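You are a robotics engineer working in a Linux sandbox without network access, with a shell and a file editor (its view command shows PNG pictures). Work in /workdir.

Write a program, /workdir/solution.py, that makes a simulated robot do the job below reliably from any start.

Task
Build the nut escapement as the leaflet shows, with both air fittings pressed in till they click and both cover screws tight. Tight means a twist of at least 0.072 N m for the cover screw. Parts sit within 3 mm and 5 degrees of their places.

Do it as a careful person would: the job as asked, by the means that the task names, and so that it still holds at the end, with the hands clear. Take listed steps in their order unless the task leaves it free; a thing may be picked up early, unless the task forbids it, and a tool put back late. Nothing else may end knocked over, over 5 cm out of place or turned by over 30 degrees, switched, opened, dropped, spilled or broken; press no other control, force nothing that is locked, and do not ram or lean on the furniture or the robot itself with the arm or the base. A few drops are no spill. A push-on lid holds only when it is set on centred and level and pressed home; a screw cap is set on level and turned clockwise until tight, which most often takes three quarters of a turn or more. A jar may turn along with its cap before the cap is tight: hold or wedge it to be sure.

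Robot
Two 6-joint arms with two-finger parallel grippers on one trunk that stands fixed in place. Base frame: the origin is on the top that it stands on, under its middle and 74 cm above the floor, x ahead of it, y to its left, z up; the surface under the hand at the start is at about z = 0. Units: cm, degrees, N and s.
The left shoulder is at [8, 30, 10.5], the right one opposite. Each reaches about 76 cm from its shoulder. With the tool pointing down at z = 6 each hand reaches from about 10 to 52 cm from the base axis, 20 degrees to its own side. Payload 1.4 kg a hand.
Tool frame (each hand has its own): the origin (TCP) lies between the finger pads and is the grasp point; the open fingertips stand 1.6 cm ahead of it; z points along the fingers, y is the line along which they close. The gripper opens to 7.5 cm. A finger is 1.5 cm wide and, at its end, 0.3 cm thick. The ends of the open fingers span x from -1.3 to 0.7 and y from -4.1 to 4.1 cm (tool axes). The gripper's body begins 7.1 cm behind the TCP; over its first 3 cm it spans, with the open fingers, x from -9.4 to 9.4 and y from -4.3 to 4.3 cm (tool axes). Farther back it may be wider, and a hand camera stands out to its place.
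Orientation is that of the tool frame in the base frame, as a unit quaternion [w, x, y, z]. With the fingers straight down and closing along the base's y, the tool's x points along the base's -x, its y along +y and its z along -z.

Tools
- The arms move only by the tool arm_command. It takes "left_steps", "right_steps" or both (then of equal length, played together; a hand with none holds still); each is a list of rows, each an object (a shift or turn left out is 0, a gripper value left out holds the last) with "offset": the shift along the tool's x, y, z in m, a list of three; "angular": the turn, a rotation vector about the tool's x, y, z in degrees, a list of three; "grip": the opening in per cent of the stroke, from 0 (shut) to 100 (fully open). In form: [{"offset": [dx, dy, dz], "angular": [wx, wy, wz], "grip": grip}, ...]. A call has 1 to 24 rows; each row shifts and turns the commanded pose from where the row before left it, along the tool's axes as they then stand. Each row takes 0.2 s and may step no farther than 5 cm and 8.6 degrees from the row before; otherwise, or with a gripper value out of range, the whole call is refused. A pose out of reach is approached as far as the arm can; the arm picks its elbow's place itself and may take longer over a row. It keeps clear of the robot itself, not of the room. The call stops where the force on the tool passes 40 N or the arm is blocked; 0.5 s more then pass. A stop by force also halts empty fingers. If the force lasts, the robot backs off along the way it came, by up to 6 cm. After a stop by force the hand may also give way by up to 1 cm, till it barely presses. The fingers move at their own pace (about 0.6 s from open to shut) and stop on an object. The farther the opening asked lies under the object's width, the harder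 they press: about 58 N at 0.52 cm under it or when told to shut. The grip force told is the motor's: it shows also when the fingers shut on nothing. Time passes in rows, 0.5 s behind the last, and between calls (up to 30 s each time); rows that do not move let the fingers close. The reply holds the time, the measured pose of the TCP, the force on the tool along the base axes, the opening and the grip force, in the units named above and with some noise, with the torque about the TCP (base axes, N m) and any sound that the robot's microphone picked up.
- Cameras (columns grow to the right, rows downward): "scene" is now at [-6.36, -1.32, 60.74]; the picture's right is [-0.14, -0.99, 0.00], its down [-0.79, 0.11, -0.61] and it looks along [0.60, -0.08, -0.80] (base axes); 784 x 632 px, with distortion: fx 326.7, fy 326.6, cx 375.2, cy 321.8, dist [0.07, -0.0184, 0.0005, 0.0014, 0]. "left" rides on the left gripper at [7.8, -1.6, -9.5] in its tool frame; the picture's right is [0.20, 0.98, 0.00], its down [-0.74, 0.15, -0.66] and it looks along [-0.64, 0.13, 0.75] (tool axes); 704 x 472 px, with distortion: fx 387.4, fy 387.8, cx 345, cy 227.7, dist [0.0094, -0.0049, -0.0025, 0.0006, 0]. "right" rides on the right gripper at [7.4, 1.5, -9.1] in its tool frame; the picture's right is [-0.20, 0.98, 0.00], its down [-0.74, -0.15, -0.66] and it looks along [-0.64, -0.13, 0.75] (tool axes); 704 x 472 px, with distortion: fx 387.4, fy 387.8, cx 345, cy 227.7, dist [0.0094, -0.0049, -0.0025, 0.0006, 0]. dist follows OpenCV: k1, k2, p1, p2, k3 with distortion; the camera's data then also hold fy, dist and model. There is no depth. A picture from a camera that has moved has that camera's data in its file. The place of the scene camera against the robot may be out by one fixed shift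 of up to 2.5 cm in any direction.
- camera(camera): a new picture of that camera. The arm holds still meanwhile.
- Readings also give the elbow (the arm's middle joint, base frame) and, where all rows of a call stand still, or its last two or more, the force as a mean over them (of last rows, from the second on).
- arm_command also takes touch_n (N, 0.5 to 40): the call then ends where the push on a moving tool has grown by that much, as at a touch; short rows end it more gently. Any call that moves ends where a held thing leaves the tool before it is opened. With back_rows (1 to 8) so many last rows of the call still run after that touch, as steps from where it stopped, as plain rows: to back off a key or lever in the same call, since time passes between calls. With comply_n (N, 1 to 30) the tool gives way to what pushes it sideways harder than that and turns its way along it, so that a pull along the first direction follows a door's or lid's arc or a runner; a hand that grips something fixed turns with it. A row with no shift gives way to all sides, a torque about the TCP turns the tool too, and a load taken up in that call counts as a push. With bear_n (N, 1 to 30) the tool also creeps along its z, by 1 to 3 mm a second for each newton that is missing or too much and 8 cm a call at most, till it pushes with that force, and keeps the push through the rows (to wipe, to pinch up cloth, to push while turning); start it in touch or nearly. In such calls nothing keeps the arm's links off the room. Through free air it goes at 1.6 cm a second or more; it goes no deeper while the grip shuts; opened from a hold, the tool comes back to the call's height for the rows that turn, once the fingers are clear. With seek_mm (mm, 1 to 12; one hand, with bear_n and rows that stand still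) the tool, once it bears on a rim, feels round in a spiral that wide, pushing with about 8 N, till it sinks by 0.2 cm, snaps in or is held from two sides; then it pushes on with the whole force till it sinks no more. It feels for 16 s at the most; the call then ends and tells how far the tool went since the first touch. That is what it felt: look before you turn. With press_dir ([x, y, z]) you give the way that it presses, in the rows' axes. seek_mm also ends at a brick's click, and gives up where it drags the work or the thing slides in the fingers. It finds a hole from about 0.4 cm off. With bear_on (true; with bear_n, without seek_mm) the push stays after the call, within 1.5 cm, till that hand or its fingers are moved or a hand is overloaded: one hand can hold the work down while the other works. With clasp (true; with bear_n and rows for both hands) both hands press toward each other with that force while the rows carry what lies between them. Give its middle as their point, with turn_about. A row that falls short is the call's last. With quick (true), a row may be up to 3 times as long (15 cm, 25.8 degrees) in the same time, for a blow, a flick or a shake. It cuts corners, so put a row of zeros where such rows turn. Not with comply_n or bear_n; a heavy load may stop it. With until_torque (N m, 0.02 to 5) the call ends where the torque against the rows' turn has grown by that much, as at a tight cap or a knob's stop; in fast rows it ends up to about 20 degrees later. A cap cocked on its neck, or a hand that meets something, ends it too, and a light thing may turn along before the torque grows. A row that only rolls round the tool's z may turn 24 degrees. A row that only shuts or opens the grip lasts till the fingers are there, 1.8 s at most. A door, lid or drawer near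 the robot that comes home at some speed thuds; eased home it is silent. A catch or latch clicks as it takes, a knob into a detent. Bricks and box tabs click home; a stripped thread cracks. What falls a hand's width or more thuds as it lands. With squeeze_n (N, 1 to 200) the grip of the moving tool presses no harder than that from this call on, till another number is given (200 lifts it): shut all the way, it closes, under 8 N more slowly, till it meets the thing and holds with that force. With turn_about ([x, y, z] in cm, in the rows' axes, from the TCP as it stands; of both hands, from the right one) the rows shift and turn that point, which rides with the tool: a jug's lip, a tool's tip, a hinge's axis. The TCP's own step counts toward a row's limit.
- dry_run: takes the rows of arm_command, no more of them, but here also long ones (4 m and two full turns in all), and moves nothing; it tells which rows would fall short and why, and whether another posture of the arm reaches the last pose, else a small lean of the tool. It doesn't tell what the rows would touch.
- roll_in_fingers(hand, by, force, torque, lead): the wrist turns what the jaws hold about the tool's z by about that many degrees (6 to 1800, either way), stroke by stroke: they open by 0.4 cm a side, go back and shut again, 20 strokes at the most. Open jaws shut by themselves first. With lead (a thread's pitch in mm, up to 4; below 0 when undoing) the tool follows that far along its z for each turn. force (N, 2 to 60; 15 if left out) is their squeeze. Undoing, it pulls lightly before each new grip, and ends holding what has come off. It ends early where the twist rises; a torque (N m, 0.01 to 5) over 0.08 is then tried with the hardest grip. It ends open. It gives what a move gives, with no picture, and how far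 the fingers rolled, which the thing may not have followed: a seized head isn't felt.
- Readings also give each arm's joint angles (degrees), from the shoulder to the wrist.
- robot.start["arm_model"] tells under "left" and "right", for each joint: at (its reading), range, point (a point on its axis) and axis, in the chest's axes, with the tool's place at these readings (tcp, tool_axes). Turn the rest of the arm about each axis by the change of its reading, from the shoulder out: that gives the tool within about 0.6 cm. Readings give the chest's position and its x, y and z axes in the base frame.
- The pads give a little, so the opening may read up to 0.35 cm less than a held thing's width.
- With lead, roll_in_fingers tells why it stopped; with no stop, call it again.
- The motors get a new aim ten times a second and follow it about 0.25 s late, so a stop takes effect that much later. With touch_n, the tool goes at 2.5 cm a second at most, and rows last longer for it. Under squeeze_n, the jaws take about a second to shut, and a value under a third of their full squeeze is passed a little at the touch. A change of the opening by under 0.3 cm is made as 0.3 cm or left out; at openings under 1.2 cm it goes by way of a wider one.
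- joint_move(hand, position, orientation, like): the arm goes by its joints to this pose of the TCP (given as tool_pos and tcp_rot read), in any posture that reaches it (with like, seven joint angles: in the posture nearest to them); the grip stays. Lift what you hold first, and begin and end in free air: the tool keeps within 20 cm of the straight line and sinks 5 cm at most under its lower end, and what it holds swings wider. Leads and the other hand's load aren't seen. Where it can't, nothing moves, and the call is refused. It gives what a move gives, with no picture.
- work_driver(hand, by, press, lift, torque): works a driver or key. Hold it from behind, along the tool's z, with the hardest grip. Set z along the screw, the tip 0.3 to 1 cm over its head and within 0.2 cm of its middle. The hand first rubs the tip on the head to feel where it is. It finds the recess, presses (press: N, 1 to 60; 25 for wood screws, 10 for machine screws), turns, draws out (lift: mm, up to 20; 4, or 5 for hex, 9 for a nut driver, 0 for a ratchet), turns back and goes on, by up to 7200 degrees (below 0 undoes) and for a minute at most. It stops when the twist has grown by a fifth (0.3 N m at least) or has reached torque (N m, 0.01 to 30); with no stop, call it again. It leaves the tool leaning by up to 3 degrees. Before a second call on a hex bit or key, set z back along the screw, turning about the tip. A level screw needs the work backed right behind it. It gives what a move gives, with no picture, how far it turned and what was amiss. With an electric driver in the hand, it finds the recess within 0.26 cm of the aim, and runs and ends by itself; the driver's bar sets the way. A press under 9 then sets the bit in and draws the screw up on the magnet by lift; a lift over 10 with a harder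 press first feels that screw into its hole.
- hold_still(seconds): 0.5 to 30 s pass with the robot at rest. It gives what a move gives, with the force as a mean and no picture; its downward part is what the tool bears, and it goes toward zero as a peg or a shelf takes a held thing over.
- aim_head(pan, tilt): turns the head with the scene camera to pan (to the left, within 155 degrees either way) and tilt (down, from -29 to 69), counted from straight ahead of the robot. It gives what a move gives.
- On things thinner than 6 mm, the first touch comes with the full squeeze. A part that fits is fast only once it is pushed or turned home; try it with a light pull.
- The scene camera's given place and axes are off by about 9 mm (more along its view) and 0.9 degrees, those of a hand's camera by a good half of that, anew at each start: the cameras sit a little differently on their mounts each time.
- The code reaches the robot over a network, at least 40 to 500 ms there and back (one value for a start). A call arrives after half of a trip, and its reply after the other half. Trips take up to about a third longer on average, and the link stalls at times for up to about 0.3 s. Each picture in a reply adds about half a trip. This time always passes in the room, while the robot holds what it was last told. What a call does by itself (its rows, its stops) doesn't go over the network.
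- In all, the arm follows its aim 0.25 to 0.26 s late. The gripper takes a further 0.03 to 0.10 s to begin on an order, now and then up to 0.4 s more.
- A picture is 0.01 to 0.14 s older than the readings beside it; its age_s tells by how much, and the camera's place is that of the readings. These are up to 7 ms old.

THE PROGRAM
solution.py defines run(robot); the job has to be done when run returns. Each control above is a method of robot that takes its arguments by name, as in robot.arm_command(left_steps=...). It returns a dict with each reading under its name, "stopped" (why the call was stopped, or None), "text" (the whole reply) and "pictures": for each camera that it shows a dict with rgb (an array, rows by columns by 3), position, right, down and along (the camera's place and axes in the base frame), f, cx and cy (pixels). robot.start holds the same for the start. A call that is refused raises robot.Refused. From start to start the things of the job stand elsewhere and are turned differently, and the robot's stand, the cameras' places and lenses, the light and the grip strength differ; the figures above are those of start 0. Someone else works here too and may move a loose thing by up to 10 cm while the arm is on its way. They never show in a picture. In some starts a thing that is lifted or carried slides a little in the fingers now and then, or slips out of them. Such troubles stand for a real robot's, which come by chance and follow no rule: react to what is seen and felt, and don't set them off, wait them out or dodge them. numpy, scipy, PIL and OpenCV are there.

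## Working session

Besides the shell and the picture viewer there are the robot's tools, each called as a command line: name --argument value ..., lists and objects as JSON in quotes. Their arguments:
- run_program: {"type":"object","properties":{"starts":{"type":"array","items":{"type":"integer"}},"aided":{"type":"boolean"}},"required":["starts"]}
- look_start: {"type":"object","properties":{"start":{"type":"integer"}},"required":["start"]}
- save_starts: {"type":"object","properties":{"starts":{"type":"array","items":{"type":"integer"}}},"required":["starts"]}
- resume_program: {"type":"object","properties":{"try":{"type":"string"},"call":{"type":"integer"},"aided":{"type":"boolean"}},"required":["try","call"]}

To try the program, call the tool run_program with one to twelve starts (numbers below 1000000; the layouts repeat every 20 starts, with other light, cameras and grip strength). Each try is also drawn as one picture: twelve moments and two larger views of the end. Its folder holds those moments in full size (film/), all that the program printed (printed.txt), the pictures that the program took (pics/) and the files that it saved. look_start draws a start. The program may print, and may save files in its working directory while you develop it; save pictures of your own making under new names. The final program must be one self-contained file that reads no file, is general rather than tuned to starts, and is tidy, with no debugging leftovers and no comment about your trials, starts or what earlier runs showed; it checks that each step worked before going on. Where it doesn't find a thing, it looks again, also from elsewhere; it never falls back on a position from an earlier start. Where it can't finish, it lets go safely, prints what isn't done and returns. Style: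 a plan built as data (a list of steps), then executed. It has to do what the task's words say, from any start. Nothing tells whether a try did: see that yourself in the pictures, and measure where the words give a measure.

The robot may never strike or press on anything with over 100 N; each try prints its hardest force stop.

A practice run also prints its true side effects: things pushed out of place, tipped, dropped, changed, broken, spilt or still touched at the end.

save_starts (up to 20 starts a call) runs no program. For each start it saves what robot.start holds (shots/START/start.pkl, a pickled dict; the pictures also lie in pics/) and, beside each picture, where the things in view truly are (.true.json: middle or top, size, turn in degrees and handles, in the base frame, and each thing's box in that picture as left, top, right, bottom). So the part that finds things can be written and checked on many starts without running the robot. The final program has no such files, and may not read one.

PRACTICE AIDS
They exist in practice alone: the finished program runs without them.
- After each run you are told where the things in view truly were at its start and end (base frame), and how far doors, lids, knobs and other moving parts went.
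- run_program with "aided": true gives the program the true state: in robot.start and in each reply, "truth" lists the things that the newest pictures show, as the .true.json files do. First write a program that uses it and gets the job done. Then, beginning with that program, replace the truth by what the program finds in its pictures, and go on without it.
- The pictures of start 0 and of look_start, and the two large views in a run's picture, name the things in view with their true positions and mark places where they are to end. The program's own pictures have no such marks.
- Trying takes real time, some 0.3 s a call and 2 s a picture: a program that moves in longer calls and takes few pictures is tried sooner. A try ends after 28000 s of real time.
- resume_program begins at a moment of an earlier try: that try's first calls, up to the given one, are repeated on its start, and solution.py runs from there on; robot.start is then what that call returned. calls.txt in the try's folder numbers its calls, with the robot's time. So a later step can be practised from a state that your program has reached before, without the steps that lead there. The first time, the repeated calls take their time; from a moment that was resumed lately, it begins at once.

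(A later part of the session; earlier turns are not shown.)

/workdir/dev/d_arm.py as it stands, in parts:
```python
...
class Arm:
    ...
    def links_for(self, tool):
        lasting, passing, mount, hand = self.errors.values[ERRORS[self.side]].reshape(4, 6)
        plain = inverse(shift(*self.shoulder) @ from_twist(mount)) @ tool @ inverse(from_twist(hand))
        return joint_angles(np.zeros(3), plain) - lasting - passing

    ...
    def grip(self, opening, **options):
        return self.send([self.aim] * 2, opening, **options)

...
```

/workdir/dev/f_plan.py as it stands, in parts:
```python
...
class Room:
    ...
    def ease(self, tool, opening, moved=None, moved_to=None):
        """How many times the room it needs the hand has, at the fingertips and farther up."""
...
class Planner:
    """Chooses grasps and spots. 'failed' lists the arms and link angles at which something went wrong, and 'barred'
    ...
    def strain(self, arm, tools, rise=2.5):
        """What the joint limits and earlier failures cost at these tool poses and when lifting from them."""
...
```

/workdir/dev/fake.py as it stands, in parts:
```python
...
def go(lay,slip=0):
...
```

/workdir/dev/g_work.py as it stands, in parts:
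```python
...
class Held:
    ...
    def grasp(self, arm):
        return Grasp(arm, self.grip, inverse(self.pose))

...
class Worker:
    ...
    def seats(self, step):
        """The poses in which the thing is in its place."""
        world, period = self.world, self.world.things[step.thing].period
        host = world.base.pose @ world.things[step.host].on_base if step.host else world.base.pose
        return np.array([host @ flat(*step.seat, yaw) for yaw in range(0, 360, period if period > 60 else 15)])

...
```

```bash
cd /workdir/dev; cat > t49.py <<'EOF'
import fake,sys
from fake import *
f=Planner.seat_cost
def g(self,room,thing,grasp,seats,rise):
    r=f(self,room,thing,grasp,seats,rise)
    if r[0]==math.inf and grasp.arm.held:
        tools=seats@grasp.tool;c=self.strain(grasp.arm,tools,rise)
        print(thing.name,grasp.grip.point,grasp.grip.axis,[(int(i),round(c[i],1),grasp.arm.links_for(tools[i]).round().tolist(),np.round(room.ease(tools[i],grasp.grip.width+.6,thing,seats[i]),2).tolist()) for i in np.argsort(c)[:10]])
    return r
Planner.seat_cost=g
go(3)
EOF
python3 t49.py
```

```text
second fitting [0.  0.  1.9] [1. 0. 0.] [(0, np.float64(inf), [21.0, 85.0, 14.0, 129.0, -43.0, 32.0], [0.69, 1.7]), (1, np.float64(inf), [25.0, 86.0, 14.0, 134.0, -34.0, 23.0], [0.9, 0.9]), (2, np.float64(inf), [29.0, 86.0, 14.0, 137.0, -25.0, 15.0], [1.02, 1.02]), (3, np.float64(inf), [33.0, 87.0, 14.0, 138.0, -15.0, 9.0], [0.9, 0.9]), (4, np.float64(inf), [37.0, 87.0, 14.0, 139.0, -6.0, 4.0], [0.69, 1.7]), (5, np.float64(inf), [42.0, 87.0, 14.0, 139.0, 3.0, -2.0], [1.55, 1.89]), (6, np.float64(inf), [46.0, 87.0, 14.0, 139.0, 12.0, -7.0], [0.01, 0.01]), (7, np.float64(inf), [50.0, 86.0, 14.0, 137.0, 21.0, -13.0], [-0.97, -0.97]), (8, np.float64(inf), [54.0, 86.0, 14.0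, 135.0, 30.0, -20.0], [-1.16, -1.16]), (9, np.float64(inf), [58.0, 85.0, 14.0, 131.0, 39.0, -28.0], [-1.16, -1.16])]
Setback: the second fitting can't be seated as it is held.
second fitting [0.  0.  1.9] [1. 0. 0.] [(0, np.float64(inf), [21.0, 85.0, 14.0, 129.0, -43.0, 32.0], [0.69, 1.7]), (1, np.float64(inf), [25.0, 86.0, 14.0, 134.0, -34.0, 23.0], [0.9, 0.9]), (2, np.float64(inf), [29.0, 86.0, 14.0, 137.0, -25.0, 15.0], [1.02, 1.02]), (3, np.float64(inf), [33.0, 87.0, 14.0, 138.0, -15.0, 9.0], [0.9, 0.9]), (4, np.float64(inf), [37.0, 87.0, 14.0, 139.0, -6.0, 4.0], [0.69, 1.7]), (5, np.float64(inf), [42.0, 87.0, 14.0, 139.0, 3.0, -2.0], [1.55, 1.89]), (6, np.float64(inf), [46.0, 87.0, 14.0, 139.0, 12.0, -7.0], [0.01, 0.01]), (7, np.float64(inf), [50.0, 86.0, 14.0, 137.0, 21.0, -13.0], [-0.97, -0.97]), (8, np.float64(inf), [54.0, 86.0, 14.0, 135.0, 30.0, -20.0], [-1.16, -1.16]), (9, np.float64(inf), [58.0, 85.0, 14.0, 131.0, 39.0, -28.0], [-1.16, -1.16])]
second fitting [0.  0.  1.6] [1. 0. 0.] [(0, np.float64(inf), [29.0, 90.0, 14.0, 164.0, -29.0, -179.0], [-6.58, -6.58]), (1, np.float64(inf), [33.0, 90.0, 14.0, 164.0, -18.0, -179.0], [-6.58, -6.58]), (2, np.float64(inf), [37.0, 90.0, 14.0, 164.0, -7.0, -180.0], [-6.58, -6.58]), (3, np.float64(inf), [42.0, 90.0, 14.0, 164.0, 3.0, 180.0], [-6.58, -6.58]), (4, np.float64(inf), [46.0, 90.0, 14.0, 164.0, 14.0, 179.0], [-6.58, -6.58]), (5, np.float64(inf), [50.0, 90.0, 14.0, 164.0, 25.0, 179.0], [-6.58, -6.58]), (6, np.float64(inf), [54.0, 90.0, 14.0, 164.0, 36.0, 179.0], [-6.58, -6.58]), (7, np.float64(inf), [58.0, 90.0, 14.0, 164.0, 47.0, 178.0], [-6.58, -6.58]), (8, np.float64(inf), [61.0, 89.0, 14.0, 163.0, 59.0, 177.0], [-6.58, -6.58]), (9, np.float64(inf), [63.0, 77.0, 39.0, 148.0, 72.0, 174.0], [-6.58, -6.58])]
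second fitting [0.  0.  1.6] [1. 0. 0.] [(0, np.float64(inf), [29.0, 86.0, 14.0, 157.0, -29.0, -173.0], [-4.01, -4.01]), (1, np.float64(inf), [33.0, 86.0, 14.0, 158.0, -18.0, -176.0], [-4.01, -4.01]), (2, np.float64(inf), [37.0, 86.0, 14.0, 158.0, -7.0, -178.0], [-4.01, -4.01]), (3, np.float64(inf), [41.0, 86.0, 14.0, 158.0, 3.0, 179.0], [-4.01, -4.01]), (4, np.float64(inf), [46.0, 86.0, 14.0, 158.0, 14.0, 177.0], [-4.01, -4.01]), (5, np.float64(inf), [50.0, 86.0, 14.0, 157.0, 25.0, 174.0], [-4.01, -4.01]), (6, np.float64(inf), [53.0, 85.0, 14.0, 156.0, 36.0, 171.0], [-4.01, -4.01]), (7, np.float64(inf), [57.0, 85.0, 14.0, 154.0, 47.0, 167.0], [-4.01, -4.01]), (8, np.float64(inf), [60.0, 84.0, 14.0, 149.0, 58.0, 160.0], [-4.01, -4.01]), (9, np.float64(inf), [62.0, 64.0, 49.0, 120.0, 70.0, 145.0], [-4.01, -4.01])]
second fitting [0.  0.  1.6] [1. 0. 0.] [(0, np.float64(inf), [29.0, 94.0, 14.0, 171.0, -28.0, 176.0], [-8.76, -8.76]), (1, np.float64(inf), [33.0, 94.0, 14.0, 171.0, -18.0, 177.0], [-8.76, -8.76]), (2, np.float64(inf), [37.0, 94.0, 14.0, 171.0, -7.0, 179.0], [-8.76, -8.76]), (3, np.float64(inf), [42.0, 94.0, 14.0, 171.0, 3.0, -180.0], [-8.76, -8.76]), (4, np.float64(inf), [46.0, 94.0, 14.0, 171.0, 14.0, -178.0], [-8.76, -8.76]), (5, np.float64(inf), [50.0, 94.0, 14.0, 171.0, 24.0, -176.0], [-8.76, -8.76]), (6, np.float64(inf), [54.0, 94.0, 14.0, 172.0, 35.0, -174.0], [-8.76, -8.76]), (7, np.float64(inf), [58.0, 94.0, 14.0, 173.0, 46.0, -172.0], [-8.76, -8.76]), (8, np.float64(inf), [61.0, 95.0, 14.0, 176.0, 58.0, -167.0], [-8.76, -8.76]), (9, np.float64(inf), [64.0, 85.0, 39.0, 170.0, 70.0, -158.0], [-8.76, -8.76])]
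second fitting [0.  0.  1.6] [1. 0. 0.] [(0, np.float64(inf), [30.0, 82.0, 14.0, 150.0, -28.0, -168.0], [-1.1, -1.1]), (1, np.float64(inf), [34.0, 82.0, 14.0, 151.0, -17.0, -173.0], [-1.1, -1.1]), (2, np.float64(inf), [38.0, 82.0, 14.0, 152.0, -7.0, -177.0], [-1.1, -1.1]), (3, np.float64(inf), [41.0, 82.0, 14.0, 152.0, 3.0, 179.0], [-1.1, -1.1]), (4, np.float64(inf), [45.0, 82.0, 14.0, 151.0, 14.0, 174.0], [-1.1, -1.1]), (5, np.float64(inf), [49.0, 82.0, 14.0, 150.0, 24.0, 170.0], [-1.1, -1.1]), (6, np.float64(inf), [52.0, 81.0, 14.0, 148.0, 35.0, 164.0], [-1.1, -1.1]), (7, np.float64(inf), [55.0, 80.0, 14.0, 144.0, 45.0, 156.0], [-1.1, -1.1]), (8, np.float64(inf), [58.0, 78.0, 14.0, 137.0, 55.0, 145.0], [-1.1, -1.1]), (9, np.float64(inf), [60.0, 54.0, 59.0, 100.0, 64.0, 125.0], [-1.18, -1.13])]
second fitting [0.  0.  1.6] [1. 0. 0.] [(0, np.float64(inf), [28.0, 98.0, 14.0, 179.0, -27.0, 171.0], [-10.46, -10.46]), (1, np.float64(inf), [33.0, 98.0, 14.0, 178.0, -17.0, 174.0], [-10.46, -10.46]), (2, np.float64(inf), [37.0, 97.0, 14.0, 177.0, -7.0, 178.0], [-10.46, -10.46]), (3, np.float64(inf), [42.0, 97.0, 14.0, 177.0, 3.0, -179.0], [-10.46, -10.46]), (4, np.float64(inf), [46.0, 97.0, 14.0, 177.0, 13.0, -176.0], [-10.46, -10.46]), (5, np.float64(inf), [50.0, 98.0, 14.0, 178.0, 23.0, -172.0], [-10.46, -10.46]), (6, np.float64(inf), [54.0, 98.0, 14.0, 180.0, 34.0, -168.0], [-10.46, -10.46]), (7, np.float64(inf), [58.0, 99.0, 14.0, 182.0, 44.0, -162.0], [-10.46, -10.46]), (8, np.float64(inf), [61.0, 101.0, 14.0, 187.0, 54.0, -153.0], [-10.46, -10.46]), (9, np.float64(inf), [64.0, 89.0, 44.0, 183.0, 64.0, -138.0], [-10.46, -10.46])]
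second fitting [0.  0.  1.6] [1. 0. 0.] [(18, np.float64(0.3), [24.0, 16.0, 114.0, 16.0, -51.0, -49.0], [-0.87, -0.87]), (12, np.float64(0.3), [54.0, 11.0, 122.0, 3.0, 43.0, 36.0], [0.19, 0.19]), (11, np.float64(0.3), [57.0, 19.0, 108.0, 25.0, 54.0, 58.0], [-0.92, -0.22]), (17, np.float64(0.3), [27.0, 9.0, 126.0, -2.0, -39.0, -30.0], [-0.88, -0.88]), (19, np.float64(0.3), [23.0, 27.0, 96.0, 44.0, -57.0, -75.0], [-0.88, -0.88]), (10, np.float64(0.4), [57.0, 31.0, 89.0, 56.0, 58.0, 85.0], [-1.2, -0.49]), (13, np.float64(0.7), [50.0, 6.0, 131.0, -9.0, 29.0, 20.0], [-0.92, 0.24]), (20, np.float64(0.9), [23.0, 41.0, 74.0, 77.0, -57.0, -103.0], [0.5, 1.41]), (16, np.float64(1.0), [32.0, 5.0, 133.0, -12.0, -23.0, -16.0], [-0.34, -0.34]), (14, np.float64(1.4), [44.0, 3.0, 135.0, -16.0, 12.0, 8.0], [-1.2, -0.48])]
second fitting [0.  0.  1.6] [1. 0. 0.] [(0, np.float64(inf), [29.0, 102.0, 14.0, 185.0, -25.0, 166.0], [-11.65, -11.65]), (1, np.float64(inf), [33.0, 101.0, 14.0, 184.0, -16.0, 171.0], [-11.65, -11.65]), (2, np.float64(inf), [37.0, 101.0, 14.0, 183.0, -6.0, 177.0], [-11.65, -11.65]), (3, np.float64(inf), [42.0, 101.0, 14.0, 183.0, 3.0, -178.0], [-11.65, -11.65]), (4, np.float64(inf), [46.0, 101.0, 14.0, 184.0, 12.0, -173.0], [-11.65, -11.65]), (5, np.float64(inf), [50.0, 102.0, 14.0, 185.0, 22.0, -168.0], [-11.65, -11.65]), (6, np.float64(inf), [54.0, 103.0, 14.0, 187.0, 31.0, -161.0], [-11.65, -11.65]), (7, np.float64(inf), [58.0, 104.0, 14.0, 190.0, 40.0, -153.0], [-11.65, -11.65]), (8, np.float64(inf), [61.0, 106.0, 14.0, 196.0, 49.0, -142.0], [-11.65, -11.65]), (9, np.float64(inf), [63.0, 92.0, 47.0, 190.0, 57.0, -125.0], [-11.65, -11.65])]
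second fitting [0.  0.  1.6] [1. 0. 0.] [(0, np.float64(inf), [29.0, 106.0, 14.0, 192.0, -23.0, 161.0], [-12.28, -12.28]), (1, np.float64(inf), [33.0, 105.0, 14.0, 190.0, -14.0, 169.0], [-12.28, -12.28]), (2, np.float64(inf), [37.0, 105.0, 14.0, 190.0, -6.0, 176.0], [-12.28, -12.28]), (3, np.float64(inf), [42.0, 105.0, 14.0, 189.0, 3.0, -178.0], [-12.28, -12.28]), (4, np.float64(inf), [46.0, 105.0, 14.0, 190.0, 11.0, -171.0], [-12.28, -12.28]), (5, np.float64(inf), [50.0, 106.0, 14.0, 191.0, 20.0, -164.0], [-12.28, -12.28]), (6, np.float64(inf), [54.0, 107.0, 14.0, 194.0, 28.0, -156.0], [-12.28, -12.28]), (7, np.float64(inf), [57.0, 108.0, 14.0, 198.0, 36.0, -146.0], [-12.28, -12.28]), (8, np.float64(inf), [60.0, 110.0, 14.0, 203.0, 43.0, -133.0], [-12.28, -12.28]), (9, np.float64(inf), [62.0, 96.0, 48.0, 195.0, 49.0, -117.0], [-12.28, -12.28])]
second fitting [0.  0.  1.6] [1. 0. 0.] [(0, np.float64(inf), [29.0, 98.0, 14.0, 156.0, -29.0, 1.0], [-6.52, -6.52]), (1, np.float64(inf), [33.0, 98.0, 14.0, 156.0, -18.0, 1.0], [-6.52, -6.52]), (2, np.float64(inf), [37.0, 98.0, 14.0, 157.0, -7.0, 0.0], [-6.52, -6.52]), (3, np.float64(inf), [42.0, 98.0, 14.0, 157.0, 3.0, -0.0], [-6.52, -6.52]), (4, np.float64(inf), [46.0, 98.0, 14.0, 157.0, 14.0, -1.0], [-6.52, -6.52]), (5, np.float64(inf), [50.0, 98.0, 14.0, 156.0, 25.0, -1.0], [-6.52, -6.52]), (6, np.float64(inf), [54.0, 98.0, 14.0, 156.0, 36.0, -1.0], [-6.52, -6.52]), (7, np.float64(inf), [58.0, 98.0, 14.0, 155.0, 47.0, -2.0], [-6.52, -6.52]), (8, np.float64(inf), [61.0, 99.0, 14.0, 153.0, 59.0, -3.0], [-6.52, -6.52]), (9, np.float64(inf), [63.0, 91.0, 30.0, 142.0, 72.0, -6.0], [-6.52, -6.52])]
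second fitting [0.  0.  1.6] [1. 0. 0.] [(0, np.float64(inf), [29.0, 102.0, 14.0, 163.0, -29.0, -4.0], [-8.52, -8.52]), (1, np.float64(inf), [33.0, 102.0, 14.0, 163.0, -18.0, -3.0], [-8.52, -8.52]), (2, np.float64(inf), [37.0, 101.0, 14.0, 163.0, -7.0, -1.0], [-8.52, -8.52]), (3, np.float64(inf), [42.0, 101.0, 14.0, 163.0, 3.0, 0.0], [-8.52, -8.52]), (4, np.float64(inf), [46.0, 101.0, 14.0, 163.0, 14.0, 2.0], [-8.52, -8.52]), (5, np.float64(inf), [50.0, 102.0, 14.0, 163.0, 25.0, 4.0], [-8.52, -8.52]), (6, np.float64(inf), [54.0, 102.0, 14.0, 164.0, 36.0, 6.0], [-8.52, -8.52]), (7, np.float64(inf), [57.0, 103.0, 14.0, 165.0, 47.0, 9.0], [-8.52, -8.52]), (8, np.float64(inf), [60.0, 105.0, 14.0, 167.0, 59.0, 14.0], [-8.52, -8.52]), (9, np.float64(inf), [62.0, 107.0, 14.0, 175.0, 71.0, 24.0], [-8.52, -8.52])]
second fitting [0.  0.  1.6] [1. 0. 0.] [(0, np.float64(inf), [28.0, 94.0, 14.0, 149.0, -28.0, 6.0], [-4.03, -4.03]), (1, np.float64(inf), [33.0, 94.0, 14.0, 150.0, -17.0, 4.0], [-4.03, -4.03]), (2, np.float64(inf), [37.0, 94.0, 14.0, 150.0, -7.0, 1.0], [-4.03, -4.03]), (3, np.float64(inf), [42.0, 94.0, 14.0, 150.0, 3.0, -1.0], [-4.03, -4.03]), (4, np.float64(inf), [46.0, 94.0, 14.0, 150.0, 14.0, -3.0], [-4.03, -4.03]), (5, np.float64(inf), [50.0, 94.0, 14.0, 149.0, 24.0, -5.0], [-4.03, -4.03]), (6, np.float64(inf), [54.0, 94.0, 14.0, 148.0, 35.0, -8.0], [-4.03, -4.03]), (7, np.float64(inf), [58.0, 94.0, 14.0, 145.0, 45.0, -12.0], [-4.03, -4.03]), (8, np.float64(inf), [61.0, 93.0, 14.0, 141.0, 57.0, -19.0], [-4.44, -4.03]), (9, np.float64(inf), [64.0, 76.0, 47.0, 114.0, 68.0, -31.0], [-4.8, -4.03])]
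second fitting [0.  0.  1.6] [1. 0. 0.] [(0, np.float64(inf), [30.0, 106.0, 14.0, 171.0, -28.0, -10.0], [-9.99, -9.99]), (1, np.float64(inf), [34.0, 105.0, 14.0, 170.0, -18.0, -6.0], [-9.99, -9.99]), (2, np.float64(inf), [37.0, 105.0, 14.0, 169.0, -7.0, -2.0], [-9.99, -9.99]), (3, np.float64(inf), [41.0, 105.0, 14.0, 169.0, 3.0, 1.0], [-9.99, -9.99]), (4, np.float64(inf), [45.0, 105.0, 14.0, 170.0, 14.0, 5.0], [-9.99, -9.99]), (5, np.float64(inf), [49.0, 106.0, 14.0, 170.0, 24.0, 8.0], [-9.99, -9.99]), (6, np.float64(inf), [53.0, 107.0, 14.0, 172.0, 35.0, 13.0], [-9.99, -9.99]), (7, np.float64(inf), [56.0, 108.0, 14.0, 175.0, 46.0, 20.0], [-9.99, -9.99]), (8, np.float64(inf), [59.0, 110.0, 14.0, 180.0, 57.0, 30.0], [-9.99, -9.99]), (9, np.float64(inf), [61.0, 109.0, 24.0, 188.0, 66.0, 48.0], [-9.99, -9.99])]
second fitting [0.  0.  1.6] [1. 0. 0.] [(0, np.float64(inf), [28.0, 90.0, 14.0, 142.0, -26.0, 11.0], [-1.18, -1.14]), (1, np.float64(inf), [33.0, 90.0, 14.0, 143.0, -16.0, 7.0], [-1.26, -1.14]), (2, np.float64(inf), [37.0, 90.0, 14.0, 144.0, -7.0, 3.0], [-1.18, -1.14]), (3, np.float64(inf), [42.0, 90.0, 14.0, 144.0, 3.0, -1.0], [-1.18, -1.14]), (4, np.float64(inf), [46.0, 90.0, 14.0, 144.0, 13.0, -5.0], [-1.41, -1.14]), (5, np.float64(inf), [50.0, 90.0, 14.0, 143.0, 23.0, -10.0], [-1.7, -1.46]), (6, np.float64(inf), [54.0, 89.0, 14.0, 140.0, 33.0, -15.0], [-2.1, -1.65]), (7, np.float64(inf), [58.0, 89.0, 14.0, 137.0, 43.0, -22.0], [-2.29, -1.65]), (8, np.float64(inf), [61.0, 88.0, 14.0, 130.0, 52.0, -32.0], [-2.96, -1.65]), (9, np.float64(inf), [64.0, 65.0, 57.0, 96.0, 61.0, -48.0], [-3.19, -1.65])]
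second fitting [0.  0.  1.6] [1. 0. 0.] [(0, np.float64(inf), [31.0, 110.0, 14.0, 178.0, -27.0, -16.0], [-10.87, -10.87]), (1, np.float64(inf), [34.0, 109.0, 14.0, 176.0, -17.0, -9.0], [-10.87, -10.87]), (2, np.float64(inf), [38.0, 109.0, 14.0, 176.0, -7.0, -4.0], [-10.87, -10.87]), (3, np.float64(inf), [41.0, 109.0, 14.0, 175.0, 3.0, 2.0], [-10.87, -10.87]), (4, np.float64(inf), [45.0, 109.0, 14.0, 176.0, 13.0, 7.0], [-10.87, -10.87]), (5, np.float64(inf), [48.0, 110.0, 14.0, 177.0, 23.0, 13.0], [-10.87, -10.87]), (6, np.float64(inf), [52.0, 111.0, 14.0, 180.0, 33.0, 20.0], [-10.87, -10.87]), (7, np.float64(inf), [54.0, 112.0, 14.0, 184.0, 43.0, 30.0], [-10.87, -10.87]), (8, np.float64(inf), [57.0, 115.0, 14.0, 191.0, 52.0, 43.0], [-10.87, -10.87]), (9, np.float64(inf), [58.0, 109.0, 32.0, 195.0, 59.0, 63.0], [-10.87, -10.87])]
second fitting [0.  0.  1.6] [1. 0. 0.] [(10, np.float64(0.4), [64.0, 41.0, 92.0, 54.0, 58.0, -82.0], [-1.59, -0.99]), (19, np.float64(0.4), [16.0, 36.0, 101.0, 42.0, -58.0, 92.0], [-1.03, -1.03]), (20, np.float64(0.7), [17.0, 51.0, 74.0, 75.0, -56.0, 66.0], [-0.41, 1.03]), (11, np.float64(1.4), [64.0, 28.0, 115.0, 20.0, 56.0, -110.0], [-1.74, -1.74]), (4, np.float64(inf), [46.0, 86.0, 14.0, 137.0, 12.0, -8.0], [-0.41, 0.16]), (5, np.float64(inf), [50.0, 86.0, 14.0, 136.0, 21.0, -14.0], [-0.79, -0.79]), (0, np.float64(inf), [29.0, 86.0, 14.0, 135.0, -24.0, 16.0], [-0.32, 1.26]), (1, np.float64(inf), [33.0, 86.0, 14.0, 137.0, -15.0, 10.0], [-0.52, 1.14]), (7, np.float64(inf), [58.0, 85.0, 14.0, 129.0, 39.0, -30.0], [-0.99, -0.99]), (6, np.float64(inf), [54.0, 85.0, 14.0, 133.0, 30.0, -21.0], [-0.99, -0.99])]
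second fitting [0.  0.  1.6] [1. 0. 0.] [(10, np.float64(0.3), [63.0, 37.0, 91.0, 55.0, 48.0, -86.0], [-1.86, -0.57]), (19, np.float64(0.4), [18.0, 32.0, 99.0, 46.0, -48.0, 94.0], [0.56, 1.58]), (20, np.float64(0.5), [18.0, 46.0, 76.0, 71.0, -47.0, 73.0], [0.56, 1.69]), (11, np.float64(1.2), [62.0, 25.0, 111.0, 30.0, 46.0, -109.0], [-1.27, -0.8]), (9, np.float64(1.3), [62.0, 51.0, 67.0, 79.0, 45.0, -66.0], [-1.19, -0.57]), (1, np.float64(inf), [33.0, 82.0, 14.0, 130.0, -13.0, 12.0], [0.56, 2.94]), (4, np.float64(inf), [46.0, 82.0, 14.0, 131.0, 11.0, -10.0], [0.56, 2.59]), (0, np.float64(inf), [29.0, 82.0, 14.0, 129.0, -21.0, 21.0], [0.56, 3.09]), (7, np.float64(inf), [57.0, 80.0, 14.0, 122.0, 34.0, -37.0], [-0.33, -0.33]), (6, np.float64(inf), [53.0, 81.0, 14.0, 127.0, 26.0, -26.0], [0.56, 2.43])]
second fitting [0.  0.  1.3] [1. 0. 0.] [(0, np.float64(inf), [29.0, 90.0, 14.0, 164.0, -29.0, -179.0], [-6.95, -6.95]), (1, np.float64(inf), [33.0, 90.0, 14.0, 164.0, -18.0, -179.0], [-6.95, -6.95]), (2, np.float64(inf), [37.0, 90.0, 14.0, 164.0, -7.0, -180.0], [-6.95, -6.95]), (3, np.float64(inf), [42.0, 90.0, 14.0, 164.0, 3.0, 180.0], [-6.95, -6.95]), (4, np.float64(inf), [46.0, 90.0, 14.0, 164.0, 14.0, 179.0], [-6.95, -6.95]), (5, np.float64(inf), [50.0, 90.0, 14.0, 164.0, 25.0, 179.0], [-6.95, -6.95]), (6, np.float64(inf), [54.0, 90.0, 14.0, 164.0, 36.0, 179.0], [-6.95, -6.95]), (7, np.float64(inf), [58.0, 90.0, 14.0, 163.0, 47.0, 178.0], [-6.95, -6.95]), (8, np.float64(inf), [61.0, 90.0, 14.0, 163.0, 59.0, 177.0], [-6.95, -6.95]), (9, np.float64(inf), [63.0, 77.0, 39.0, 147.0, 72.0, 174.0], [-6.95, -6.95])]
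< truncated lines 21-80 >
...), [64.0, 89.0, 28.0, 153.0, 86.0, 90.0], [-9.26, -1.31]), (9, np.float64(inf), [65.0, 49.0, 117.0, -77.0, 80.0, -90.0], [-9.39, -1.31])]
second fitting [0.35 0.   1.35] [0. 0. 1.] [(0, np.float64(inf), [35.0, 95.0, 14.0, 162.0, 5.0, 90.0], [-15.49, -0.94]), (1, np.float64(inf), [40.0, 95.0, 14.0, 162.0, 15.0, 90.0], [-14.34, -0.91]), (2, np.float64(inf), [44.0, 95.0, 14.0, 162.0, 26.0, 90.0], [-13.47, -0.91]), (3, np.float64(inf), [49.0, 95.0, 14.0, 162.0, 36.0, 90.0], [-12.38, -1.03]), (4, np.float64(inf), [53.0, 95.0, 14.0, 161.0, 47.0, 90.0], [-10.94, -1.03]), (5, np.float64(inf), [57.0, 95.0, 14.0, 161.0, 58.0, 90.0], [-9.5, -1.31]), (6, np.float64(inf), [60.0, 95.0, 14.0, 161.0, 70.0, 90.0], [-8.73, -1.31]), (7, np.float64(inf), [63.0, 96.0, 14.0, 160.0, 82.0, 90.0], [-8.59, -1.31]), (8, np.float64(inf), [65.0, 51.0, 113.0, -74.0, 85.0, -90.0], [-8.95, -1.31]), (9, np.float64(inf), [65.0, 47.0, 126.0, -83.0, 70.0, -90.0], [-9.44, -1.31])]
second fitting [-0.35  0.    1.35] [0. 0. 1.] [(0, np.float64(inf), [33.0, 95.0, 14.0, 162.0, -33.0, -90.0], [-15.73, -0.44]), (1, np.float64(inf), [37.0, 95.0, 14.0, 162.0, -22.0, -90.0], [-15.78, 0.19]), (2, np.float64(inf), [42.0, 95.0, 14.0, 162.0, -12.0, -90.0], [-15.75, 0.01]), (3, np.float64(inf), [46.0, 95.0, 14.0, 162.0, -1.0, -90.0], [-15.79, -1.4]), (4, np.float64(inf), [51.0, 95.0, 14.0, 161.0, 9.0, -90.0], [-16.67, -1.4]), (5, np.float64(inf), [55.0, 95.0, 14.0, 161.0, 20.0, -90.0], [-16.67, -1.42]), (6, np.float64(inf), [58.0, 95.0, 14.0, 161.0, 32.0, -90.0], [-13.91, -1.42]), (7, np.float64(inf), [62.0, 96.0, 14.0, 161.0, 43.0, -90.0], [-12.65, -1.42]), (8, np.float64(inf), [64.0, 86.0, 34.0, 150.0, 56.0, -90.0], [-12.09, -1.42]), (9, np.float64(inf), [65.0, 71.0, 67.0, 132.0, 70.0, -90.0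], [-11.3, -1.66])]
second fitting [-0.35  0.    1.35] [0. 0. 1.] [(0, np.float64(inf), [36.0, 95.0, 14.0, 162.0, -26.0, -90.0], [-14.5, -0.21]), (1, np.float64(inf), [40.0, 95.0, 14.0, 162.0, -15.0, -90.0], [-14.93, 0.68]), (2, np.float64(inf), [45.0, 95.0, 14.0, 162.0, -5.0, -90.0], [-14.93, -1.39]), (3, np.float64(inf), [49.0, 95.0, 14.0, 162.0, 6.0, -90.0], [-14.93, -1.39]), (4, np.float64(inf), [53.0, 95.0, 14.0, 161.0, 17.0, -90.0], [-16.63, -1.39]), (5, np.float64(inf), [57.0, 95.0, 14.0, 161.0, 28.0, -90.0], [-16.4, -1.43]), (6, np.float64(inf), [61.0, 95.0, 14.0, 161.0, 39.0, -90.0], [-14.34, -1.43]), (7, np.float64(inf), [63.0, 96.0, 14.0, 160.0, 52.0, -90.0], [-13.51, -1.43]), (8, np.float64(inf), [65.0, 75.0, 58.0, 137.0, 65.0, -90.0], [-12.51, -1.58]), (9, np.float64(inf), [66.0, 65.0, 81.0, 125.0, 79.0, -90.0], [-11.56, -1.7])]
second fitting [-0.35  0.    1.35] [0. 0. 1.] [(0, np.float64(inf), [30.0, 95.0, 14.0, 161.0, -40.0, -90.0], [-15.74, -1.03]), (1, np.float64(inf), [34.0, 95.0, 14.0, 162.0, -29.0, -90.0], [-15.49, -0.34]), (2, np.float64(inf), [39.0, 95.0, 14.0, 162.0, -19.0, -90.0], [-15.69, 0.57]), (3, np.float64(inf), [43.0, 95.0, 14.0, 162.0, -8.0, -90.0], [-15.57, -0.92]), (4, np.float64(inf), [48.0, 95.0, 14.0, 162.0, 2.0, -90.0], [-15.75, -1.39]), (5, np.float64(inf), [52.0, 95.0, 14.0, 161.0, 13.0, -90.0], [-16.62, -1.39]), (6, np.float64(inf), [56.0, 95.0, 14.0, 161.0, 24.0, -90.0], [-16.12, -1.43]), (7, np.float64(inf), [60.0, 95.0, 14.0, 161.0, 35.0, -90.0], [-13.73, -1.43]), (8, np.float64(inf), [63.0, 96.0, 14.0, 161.0, 47.0, -90.0], [-12.62, -1.43]), (9, np.float64(inf), [65.0, 79.0, 48.0, 142.0, 60.0, -90.0], [-12.05, -1.43])]
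second fitting [-0.35  0.    1.35] [0. 0. 1.] [(0, np.float64(inf), [39.0, 95.0, 14.0, 162.0, -19.0, -90.0], [-13.55, 0.4]), (1, np.float64(inf), [43.0, 95.0, 14.0, 162.0, -8.0, -90.0], [-14.57, -0.93]), (2, np.float64(inf), [48.0, 95.0, 14.0, 162.0, 2.0, -90.0], [-14.8, -1.39]), (3, np.float64(inf), [52.0, 95.0, 14.0, 161.0, 13.0, -90.0], [-15.47, -1.39]), (4, np.float64(inf), [56.0, 95.0, 14.0, 161.0, 24.0, -90.0], [-16.59, -1.43]), (5, np.float64(inf), [60.0, 95.0, 14.0, 161.0, 35.0, -90.0], [-16.02, -1.43]), (6, np.float64(inf), [63.0, 96.0, 14.0, 161.0, 47.0, -90.0], [-14.8, -1.43]), (7, np.float64(inf), [65.0, 80.0, 46.0, 143.0, 60.0, -90.0], [-13.92, -1.43]), (8, np.float64(inf), [66.0, 68.0, 73.0, 129.0, 74.0, -90.0], [-13.1, -1.43]), (9, np.float64(inf), [65.0, 44.0, 135.0, -89.0, 90.0, 90.0], [-12.06, -1.43])]
second fitting [-0.35  0.    1.35] [0. 0. 1.] [(0, np.float64(inf), [27.0, 95.0, 14.0, 161.0, -47.0, -90.0], [-15.75, -1.04]), (1, np.float64(inf), [31.0, 95.0, 14.0, 162.0, -36.0, -90.0], [-15.49, -0.87]), (2, np.float64(inf), [36.0, 95.0, 14.0, 162.0, -26.0, -90.0], [-15.68, -0.12]), (3, np.float64(inf), [40.0, 95.0, 14.0, 162.0, -15.0, -90.0], [-15.71, 0.68]), (4, np.float64(inf), [45.0, 95.0, 14.0, 162.0, -5.0, -90.0], [-15.71, -1.39]), (5, np.float64(inf), [49.0, 95.0, 14.0, 162.0, 6.0, -90.0], [-15.72, -1.39]), (6, np.float64(inf), [53.0, 95.0, 14.0, 161.0, 17.0, -90.0], [-16.59, -1.39]), (7, np.float64(inf), [57.0, 95.0, 14.0, 161.0, 28.0, -90.0], [-15.12, -1.43]), (8, np.float64(inf), [61.0, 95.0, 14.0, 161.0, 39.0, -90.0], [-13.26, -1.43]), (9, np.float64(inf), [63.0, 96.0, 14.0, 160.0, 52.0, -90.0], [-12.27, -1.43])]
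second fitting [-0.35  0.    1.35] [0. 0. 1.] [(0, np.float64(inf), [41.0, 95.0, 14.0, 162.0, -11.0, -90.0], [-13.64, 0.6]), (1, np.float64(inf), [46.0, 95.0, 14.0, 162.0, -1.0, -90.0], [-14.46, -1.39]), (2, np.float64(inf), [50.0, 95.0, 14.0, 162.0, 10.0, -90.0], [-14.77, -1.39]), (3, np.float64(inf), [55.0, 95.0, 14.0, 161.0, 20.0, -90.0], [-16.57, -1.44]), (4, np.float64(inf), [58.0, 95.0, 14.0, 161.0, 32.0, -90.0], [-16.57, -1.44]), (5, np.float64(inf), [62.0, 96.0, 14.0, 161.0, 43.0, -90.0], [-15.6, -1.44]), (6, np.float64(inf), [64.0, 89.0, 28.0, 153.0, 56.0, -90.0], [-14.54, -1.44]), (7, np.float64(inf), [66.0, 72.0, 65.0, 133.0, 69.0, -90.0], [-13.74, -1.55]), (8, np.float64(inf), [65.0, 62.0, 86.0, 122.0, 85.0, -90.0], [-12.8, -1.44]), (9, np.float64(inf), [63.0, 42.0, 142.0, -94.0, 78.0, 90.0], [-12.04, -1.46])]
second fitting [-0.35  0.    1.35] [0. 0. 1.] [(0, np.float64(inf), [25.0, 95.0, 14.0, 161.0, -55.0, -90.0], [-15.77, -1.04]), (1, np.float64(inf), [29.0, 95.0, 14.0, 161.0, -44.0, -90.0], [-15.91, -1.04]), (2, np.float64(inf), [33.0, 95.0, 14.0, 162.0, -33.0, -90.0], [-15.72, -0.44]), (3, np.float64(inf), [37.0, 95.0, 14.0, 162.0, -22.0, -90.0], [-15.68, 0.21]), (4, np.float64(inf), [42.0, 95.0, 14.0, 162.0, -12.0, -90.0], [-15.68, -0.1]), (5, np.float64(inf), [46.0, 95.0, 14.0, 162.0, -1.0, -90.0], [-15.68, -1.39]), (6, np.float64(inf), [51.0, 95.0, 14.0, 161.0, 9.0, -90.0], [-15.83, -1.39]), (7, np.float64(inf), [55.0, 95.0, 14.0, 161.0, 20.0, -90.0], [-16.57, -1.44]), (8, np.float64(inf), [58.0, 95.0, 14.0, 161.0, 32.0, -90.0], [-13.92, -1.44]), (9, np.float64(inf), [62.0, 96.0, 14.0, 161.0, 43.0, -90.0], [-12.83, -1.44])]
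second fitting [-0.35  0.    1.35] [0. 0. 1.] [(0, np.float64(inf), [22.0, 95.0, 14.0, 161.0, -62.0, -90.0], [-15.49, -0.94]), (1, np.float64(inf), [26.0, 95.0, 14.0, 161.0, -51.0, -90.0], [-16.37, -1.04]), (2, np.float64(inf), [30.0, 95.0, 14.0, 161.0, -40.0, -90.0], [-16.56, -1.04]), (3, np.float64(inf), [34.0, 95.0, 14.0, 162.0, -29.0, -90.0], [-16.4, -0.27]), (4, np.float64(inf), [39.0, 95.0, 14.0, 162.0, -19.0, -90.0], [-15.67, 0.66]), (5, np.float64(inf), [43.0, 95.0, 14.0, 162.0, -8.0, -90.0], [-15.67, -1.14]), (6, np.float64(inf), [48.0, 95.0, 14.0, 162.0, 2.0, -90.0], [-15.68, -1.39]), (7, np.float64(inf), [52.0, 95.0, 14.0, 161.0, 13.0, -90.0], [-16.56, -1.39]), (8, np.float64(inf), [56.0, 95.0, 14.0, 161.0, 24.0, -90.0], [-15.28, -1.44]), (9, np.float64(inf), [60.0, 95.0, 14.0, 161.0, 35.0, -90.0], [-12.76, -1.44])]
second fitting [-0.35  0.    1.35] [0. 0. 1.] [(0, np.float64(inf), [25.0, 95.0, 14.0, 161.0, -25.0, 90.0], [-15.5, -0.44]), (1, np.float64(inf), [29.0, 95.0, 14.0, 161.0, -14.0, 90.0], [-14.97, -1.03]), (2, np.float64(inf), [33.0, 95.0, 14.0, 162.0, -3.0, 90.0], [-14.99, -1.03]), (3, np.float64(inf), [38.0, 95.0, 14.0, 162.0, 7.0, 90.0], [-15.78, -0.92]), (4, np.float64(inf), [42.0, 95.0, 14.0, 162.0, 18.0, 90.0], [-16.58, -0.92]), (5, np.float64(inf), [47.0, 95.0, 14.0, 162.0, 28.0, 90.0], [-16.67, -0.95]), (6, np.float64(inf), [51.0, 95.0, 14.0, 161.0, 39.0, 90.0], [-13.86, -1.04]), (7, np.float64(inf), [55.0, 95.0, 14.0, 161.0, 50.0, 90.0], [-12.7, -1.08]), (8, np.float64(inf), [59.0, 95.0, 14.0, 161.0, 61.0, 90.0], [-12.08, -1.33]), (9, np.float64(inf), [62.0, 96.0, 14.0, 161.0, 73.0, 90.0], [-10.73, -1.33])]
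second fitting [-0.35  0.    1.35] [0. 0. 1.] [(0, np.float64(inf), [23.0, 95.0, 14.0, 161.0, -33.0, 90.0], [-15.74, -0.21]), (1, np.float64(inf), [26.0, 95.0, 14.0, 161.0, -21.0, 90.0], [-15.17, -0.83]), (2, np.float64(inf), [30.0, 95.0, 14.0, 161.0, -10.0, 90.0], [-14.93, -1.03]), (3, np.float64(inf), [35.0, 95.0, 14.0, 162.0, 0.0, 90.0], [-15.03, -0.95]), (4, np.float64(inf), [39.0, 95.0, 14.0, 162.0, 11.0, 90.0], [-15.74, -0.91]), (5, np.float64(inf), [44.0, 95.0, 14.0, 162.0, 21.0, 90.0], [-16.63, -0.91]), (6, np.float64(inf), [48.0, 95.0, 14.0, 162.0, 32.0, 90.0], [-16.12, -1.04]), (7, np.float64(inf), [52.0, 95.0, 14.0, 161.0, 43.0, 90.0], [-13.69, -1.04]), (8, np.float64(inf), [56.0, 95.0, 14.0, 161.0, 54.0, 90.0], [-12.67, -1.32]), (9, np.float64(inf), [60.0, 95.0, 14.0, 161.0, 65.0, 90.0], [-12.01, -1.32])]
second fitting [-0.35  0.    1.35] [0. 0. 1.] [(0, np.float64(inf), [28.0, 95.0, 14.0, 161.0, -18.0, 90.0], [-14.46, -1.03]), (1, np.float64(inf), [32.0, 95.0, 14.0, 162.0, -7.0, 90.0], [-14.93, -1.03]), (2, np.float64(inf), [36.0, 95.0, 14.0, 162.0, 4.0, 90.0], [-15.01, -0.91]), (3, np.float64(inf), [41.0, 95.0, 14.0, 162.0, 14.0, 90.0], [-15.74, -0.91]), (4, np.float64(inf), [45.0, 95.0, 14.0, 162.0, 25.0, 90.0], [-16.62, -0.91]), (5, np.float64(inf), [49.0, 95.0, 14.0, 162.0, 36.0, 90.0], [-16.46, -1.04]), (6, np.float64(inf), [54.0, 95.0, 14.0, 161.0, 46.0, 90.0], [-14.44, -1.08]), (7, np.float64(inf), [57.0, 95.0, 14.0, 161.0, 58.0, 90.0], [-13.19, -1.32]), (8, np.float64(inf), [61.0, 95.0, 14.0, 161.0, 69.0, 90.0], [-12.25, -1.32]), (9, np.float64(inf), [63.0, 96.0, 14.0, 160.0, 82.0, 90.0], [-11.73, -1.32])]
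second fitting [-0.35  0.    1.35] [0. 0. 1.] [(0, np.float64(inf), [20.0, 95.0, 14.0, 161.0, -40.0, 90.0], [-15.75, 0.4]), (1, np.float64(inf), [24.0, 95.0, 14.0, 161.0, -29.0, 90.0], [-15.55, -0.38]), (2, np.float64(inf), [28.0, 95.0, 14.0, 161.0, -18.0, 90.0], [-15.03, -1.04]), (3, np.float64(inf), [32.0, 95.0, 14.0, 162.0, -7.0, 90.0], [-14.9, -1.04]), (4, np.float64(inf), [36.0, 95.0, 14.0, 162.0, 4.0, 90.0], [-15.49, -0.91]), (5, np.float64(inf), [41.0, 95.0, 14.0, 162.0, 14.0, 90.0], [-15.71, -0.91]), (6, np.float64(inf), [45.0, 95.0, 14.0, 162.0, 25.0, 90.0], [-16.59, -0.91]), (7, np.float64(inf), [49.0, 95.0, 14.0, 161.0, 36.0, 90.0], [-15.06, -1.03]), (8, np.float64(inf), [54.0, 95.0, 14.0, 161.0, 46.0, 90.0], [-13.34, -1.09]), (9, np.float64(inf), [57.0, 95.0, 14.0, 161.0, 58.0, 90.0], [-12.54, -1.32])]
second fitting [-0.35  0.    1.35] [0. 0. 1.] [(0, np.float64(inf), [30.0, 95.0, 14.0, 161.0, -10.0, 90.0], [-13.44, -1.12]), (1, np.float64(inf), [35.0, 95.0, 14.0, 162.0, 0.0, 90.0], [-14.44, -1.04]), (2, np.float64(inf), [39.0, 95.0, 14.0, 162.0, 11.0, 90.0], [-15.71, -0.91]), (3, np.float64(inf), [44.0, 95.0, 14.0, 162.0, 21.0, 90.0], [-15.71, -0.91]), (4, np.float64(inf), [48.0, 95.0, 14.0, 162.0, 32.0, 90.0], [-16.59, -1.03]), (5, np.float64(inf), [52.0, 95.0, 14.0, 161.0, 43.0, 90.0], [-16.08, -1.03]), (6, np.float64(inf), [56.0, 95.0, 14.0, 161.0, 54.0, 90.0], [-15.08, -1.32]), (7, np.float64(inf), [60.0, 95.0, 14.0, 161.0, 65.0, 90.0], [-13.93, -1.32]), (8, np.float64(inf), [63.0, 96.0, 14.0, 160.0, 77.0, 90.0], [-13.2, -1.32]), (9, np.float64(inf), [65.0, 52.0, 110.0, -73.0, 90.0, -90.0], [-12.22, -1.32])]
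second fitting [-0.35  0.    1.35] [0. 0. 1.] [(0, np.float64(inf), [18.0, 96.0, 14.0, 161.0, -48.0, 90.0], [-15.77, 0.68]), (1, np.float64(inf), [21.0, 95.0, 14.0, 161.0, -36.0, 90.0], [-15.97, 0.06]), (2, np.float64(inf), [25.0, 95.0, 14.0, 161.0, -25.0, 90.0], [-15.82, -0.43]), (3, np.float64(inf), [29.0, 95.0, 14.0, 161.0, -14.0, 90.0], [-15.36, -1.04]), (4, np.float64(inf), [33.0, 95.0, 14.0, 162.0, -3.0, 90.0], [-14.88, -1.04]), (5, np.float64(inf), [38.0, 95.0, 14.0, 162.0, 7.0, 90.0], [-15.7, -0.91]), (6, np.float64(inf), [42.0, 95.0, 14.0, 162.0, 18.0, 90.0], [-15.83, -0.91]), (7, np.float64(inf), [47.0, 95.0, 14.0, 162.0, 28.0, 90.0], [-16.57, -1.03]), (8, np.float64(inf), [51.0, 95.0, 14.0, 161.0, 39.0, 90.0], [-13.78, -1.03]), (9, np.float64(inf), [55.0, 95.0, 14.0, 161.0, 50.0, 90.0], [-12.74, -1.09])]
second fitting [-0.35  0.    1.35] [0. 0. 1.] [(0, np.float64(inf), [33.0, 95.0, 14.0, 162.0, -3.0, 90.0], [-13.58, -1.04]), (1, np.float64(inf), [37.0, 95.0, 14.0, 162.0, 8.0, 90.0], [-14.43, -0.91]), (2, np.float64(inf), [42.0, 95.0, 14.0, 162.0, 18.0, 90.0], [-15.05, -0.91]), (3, np.float64(inf), [46.0, 95.0, 14.0, 162.0, 29.0, 90.0], [-16.43, -0.93]), (4, np.float64(inf), [51.0, 95.0, 14.0, 161.0, 39.0, 90.0], [-16.57, -1.03]), (5, np.float64(inf), [55.0, 95.0, 14.0, 161.0, 50.0, 90.0], [-15.65, -1.09]), (6, np.float64(inf), [59.0, 95.0, 14.0, 161.0, 61.0, 90.0], [-14.65, -1.31]), (7, np.float64(inf), [62.0, 96.0, 14.0, 161.0, 73.0, 90.0], [-13.86, -1.31]), (8, np.float64(inf), [64.0, 85.0, 36.0, 149.0, 86.0, 90.0], [-12.88, -1.31]), (9, np.float64(inf), [66.0, 49.0, 119.0, -78.0, 81.0, -90.0], [-11.97, -1.31])]
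second fitting [-0.35  0.    1.35] [0. 0. 1.] [(0, np.float64(inf), [36.0, 95.0, 14.0, 162.0, 4.0, 90.0], [-12.98, -0.94]), (1, np.float64(inf), [40.0, 95.0, 14.0, 162.0, 15.0, 90.0], [-14.01, -0.91]), (2, np.float64(inf), [45.0, 95.0, 14.0, 162.0, 25.0, 90.0], [-15.72, -0.91]), (3, np.float64(inf), [49.0, 95.0, 14.0, 162.0, 36.0, 90.0], [-16.56, -1.03]), (4, np.float64(inf), [54.0, 95.0, 14.0, 161.0, 46.0, 90.0], [-16.56, -1.09]), (5, np.float64(inf), [58.0, 95.0, 14.0, 161.0, 57.0, 90.0], [-15.2, -1.31]), (6, np.float64(inf), [61.0, 95.0, 14.0, 161.0, 69.0, 90.0], [-13.83, -1.31]), (7, np.float64(inf), [64.0, 96.0, 14.0, 160.0, 81.0, 90.0], [-13.47, -1.31]), (8, np.float64(inf), [65.0, 51.0, 114.0, -75.0, 85.0, -90.0], [-12.84, -1.31]), (9, np.float64(inf), [66.0, 46.0, 128.0, -84.0, 71.0, -90.0], [-12.26, -1.31])]
The escapement is built.
3 t 1089 calls 542 cpu 16
```

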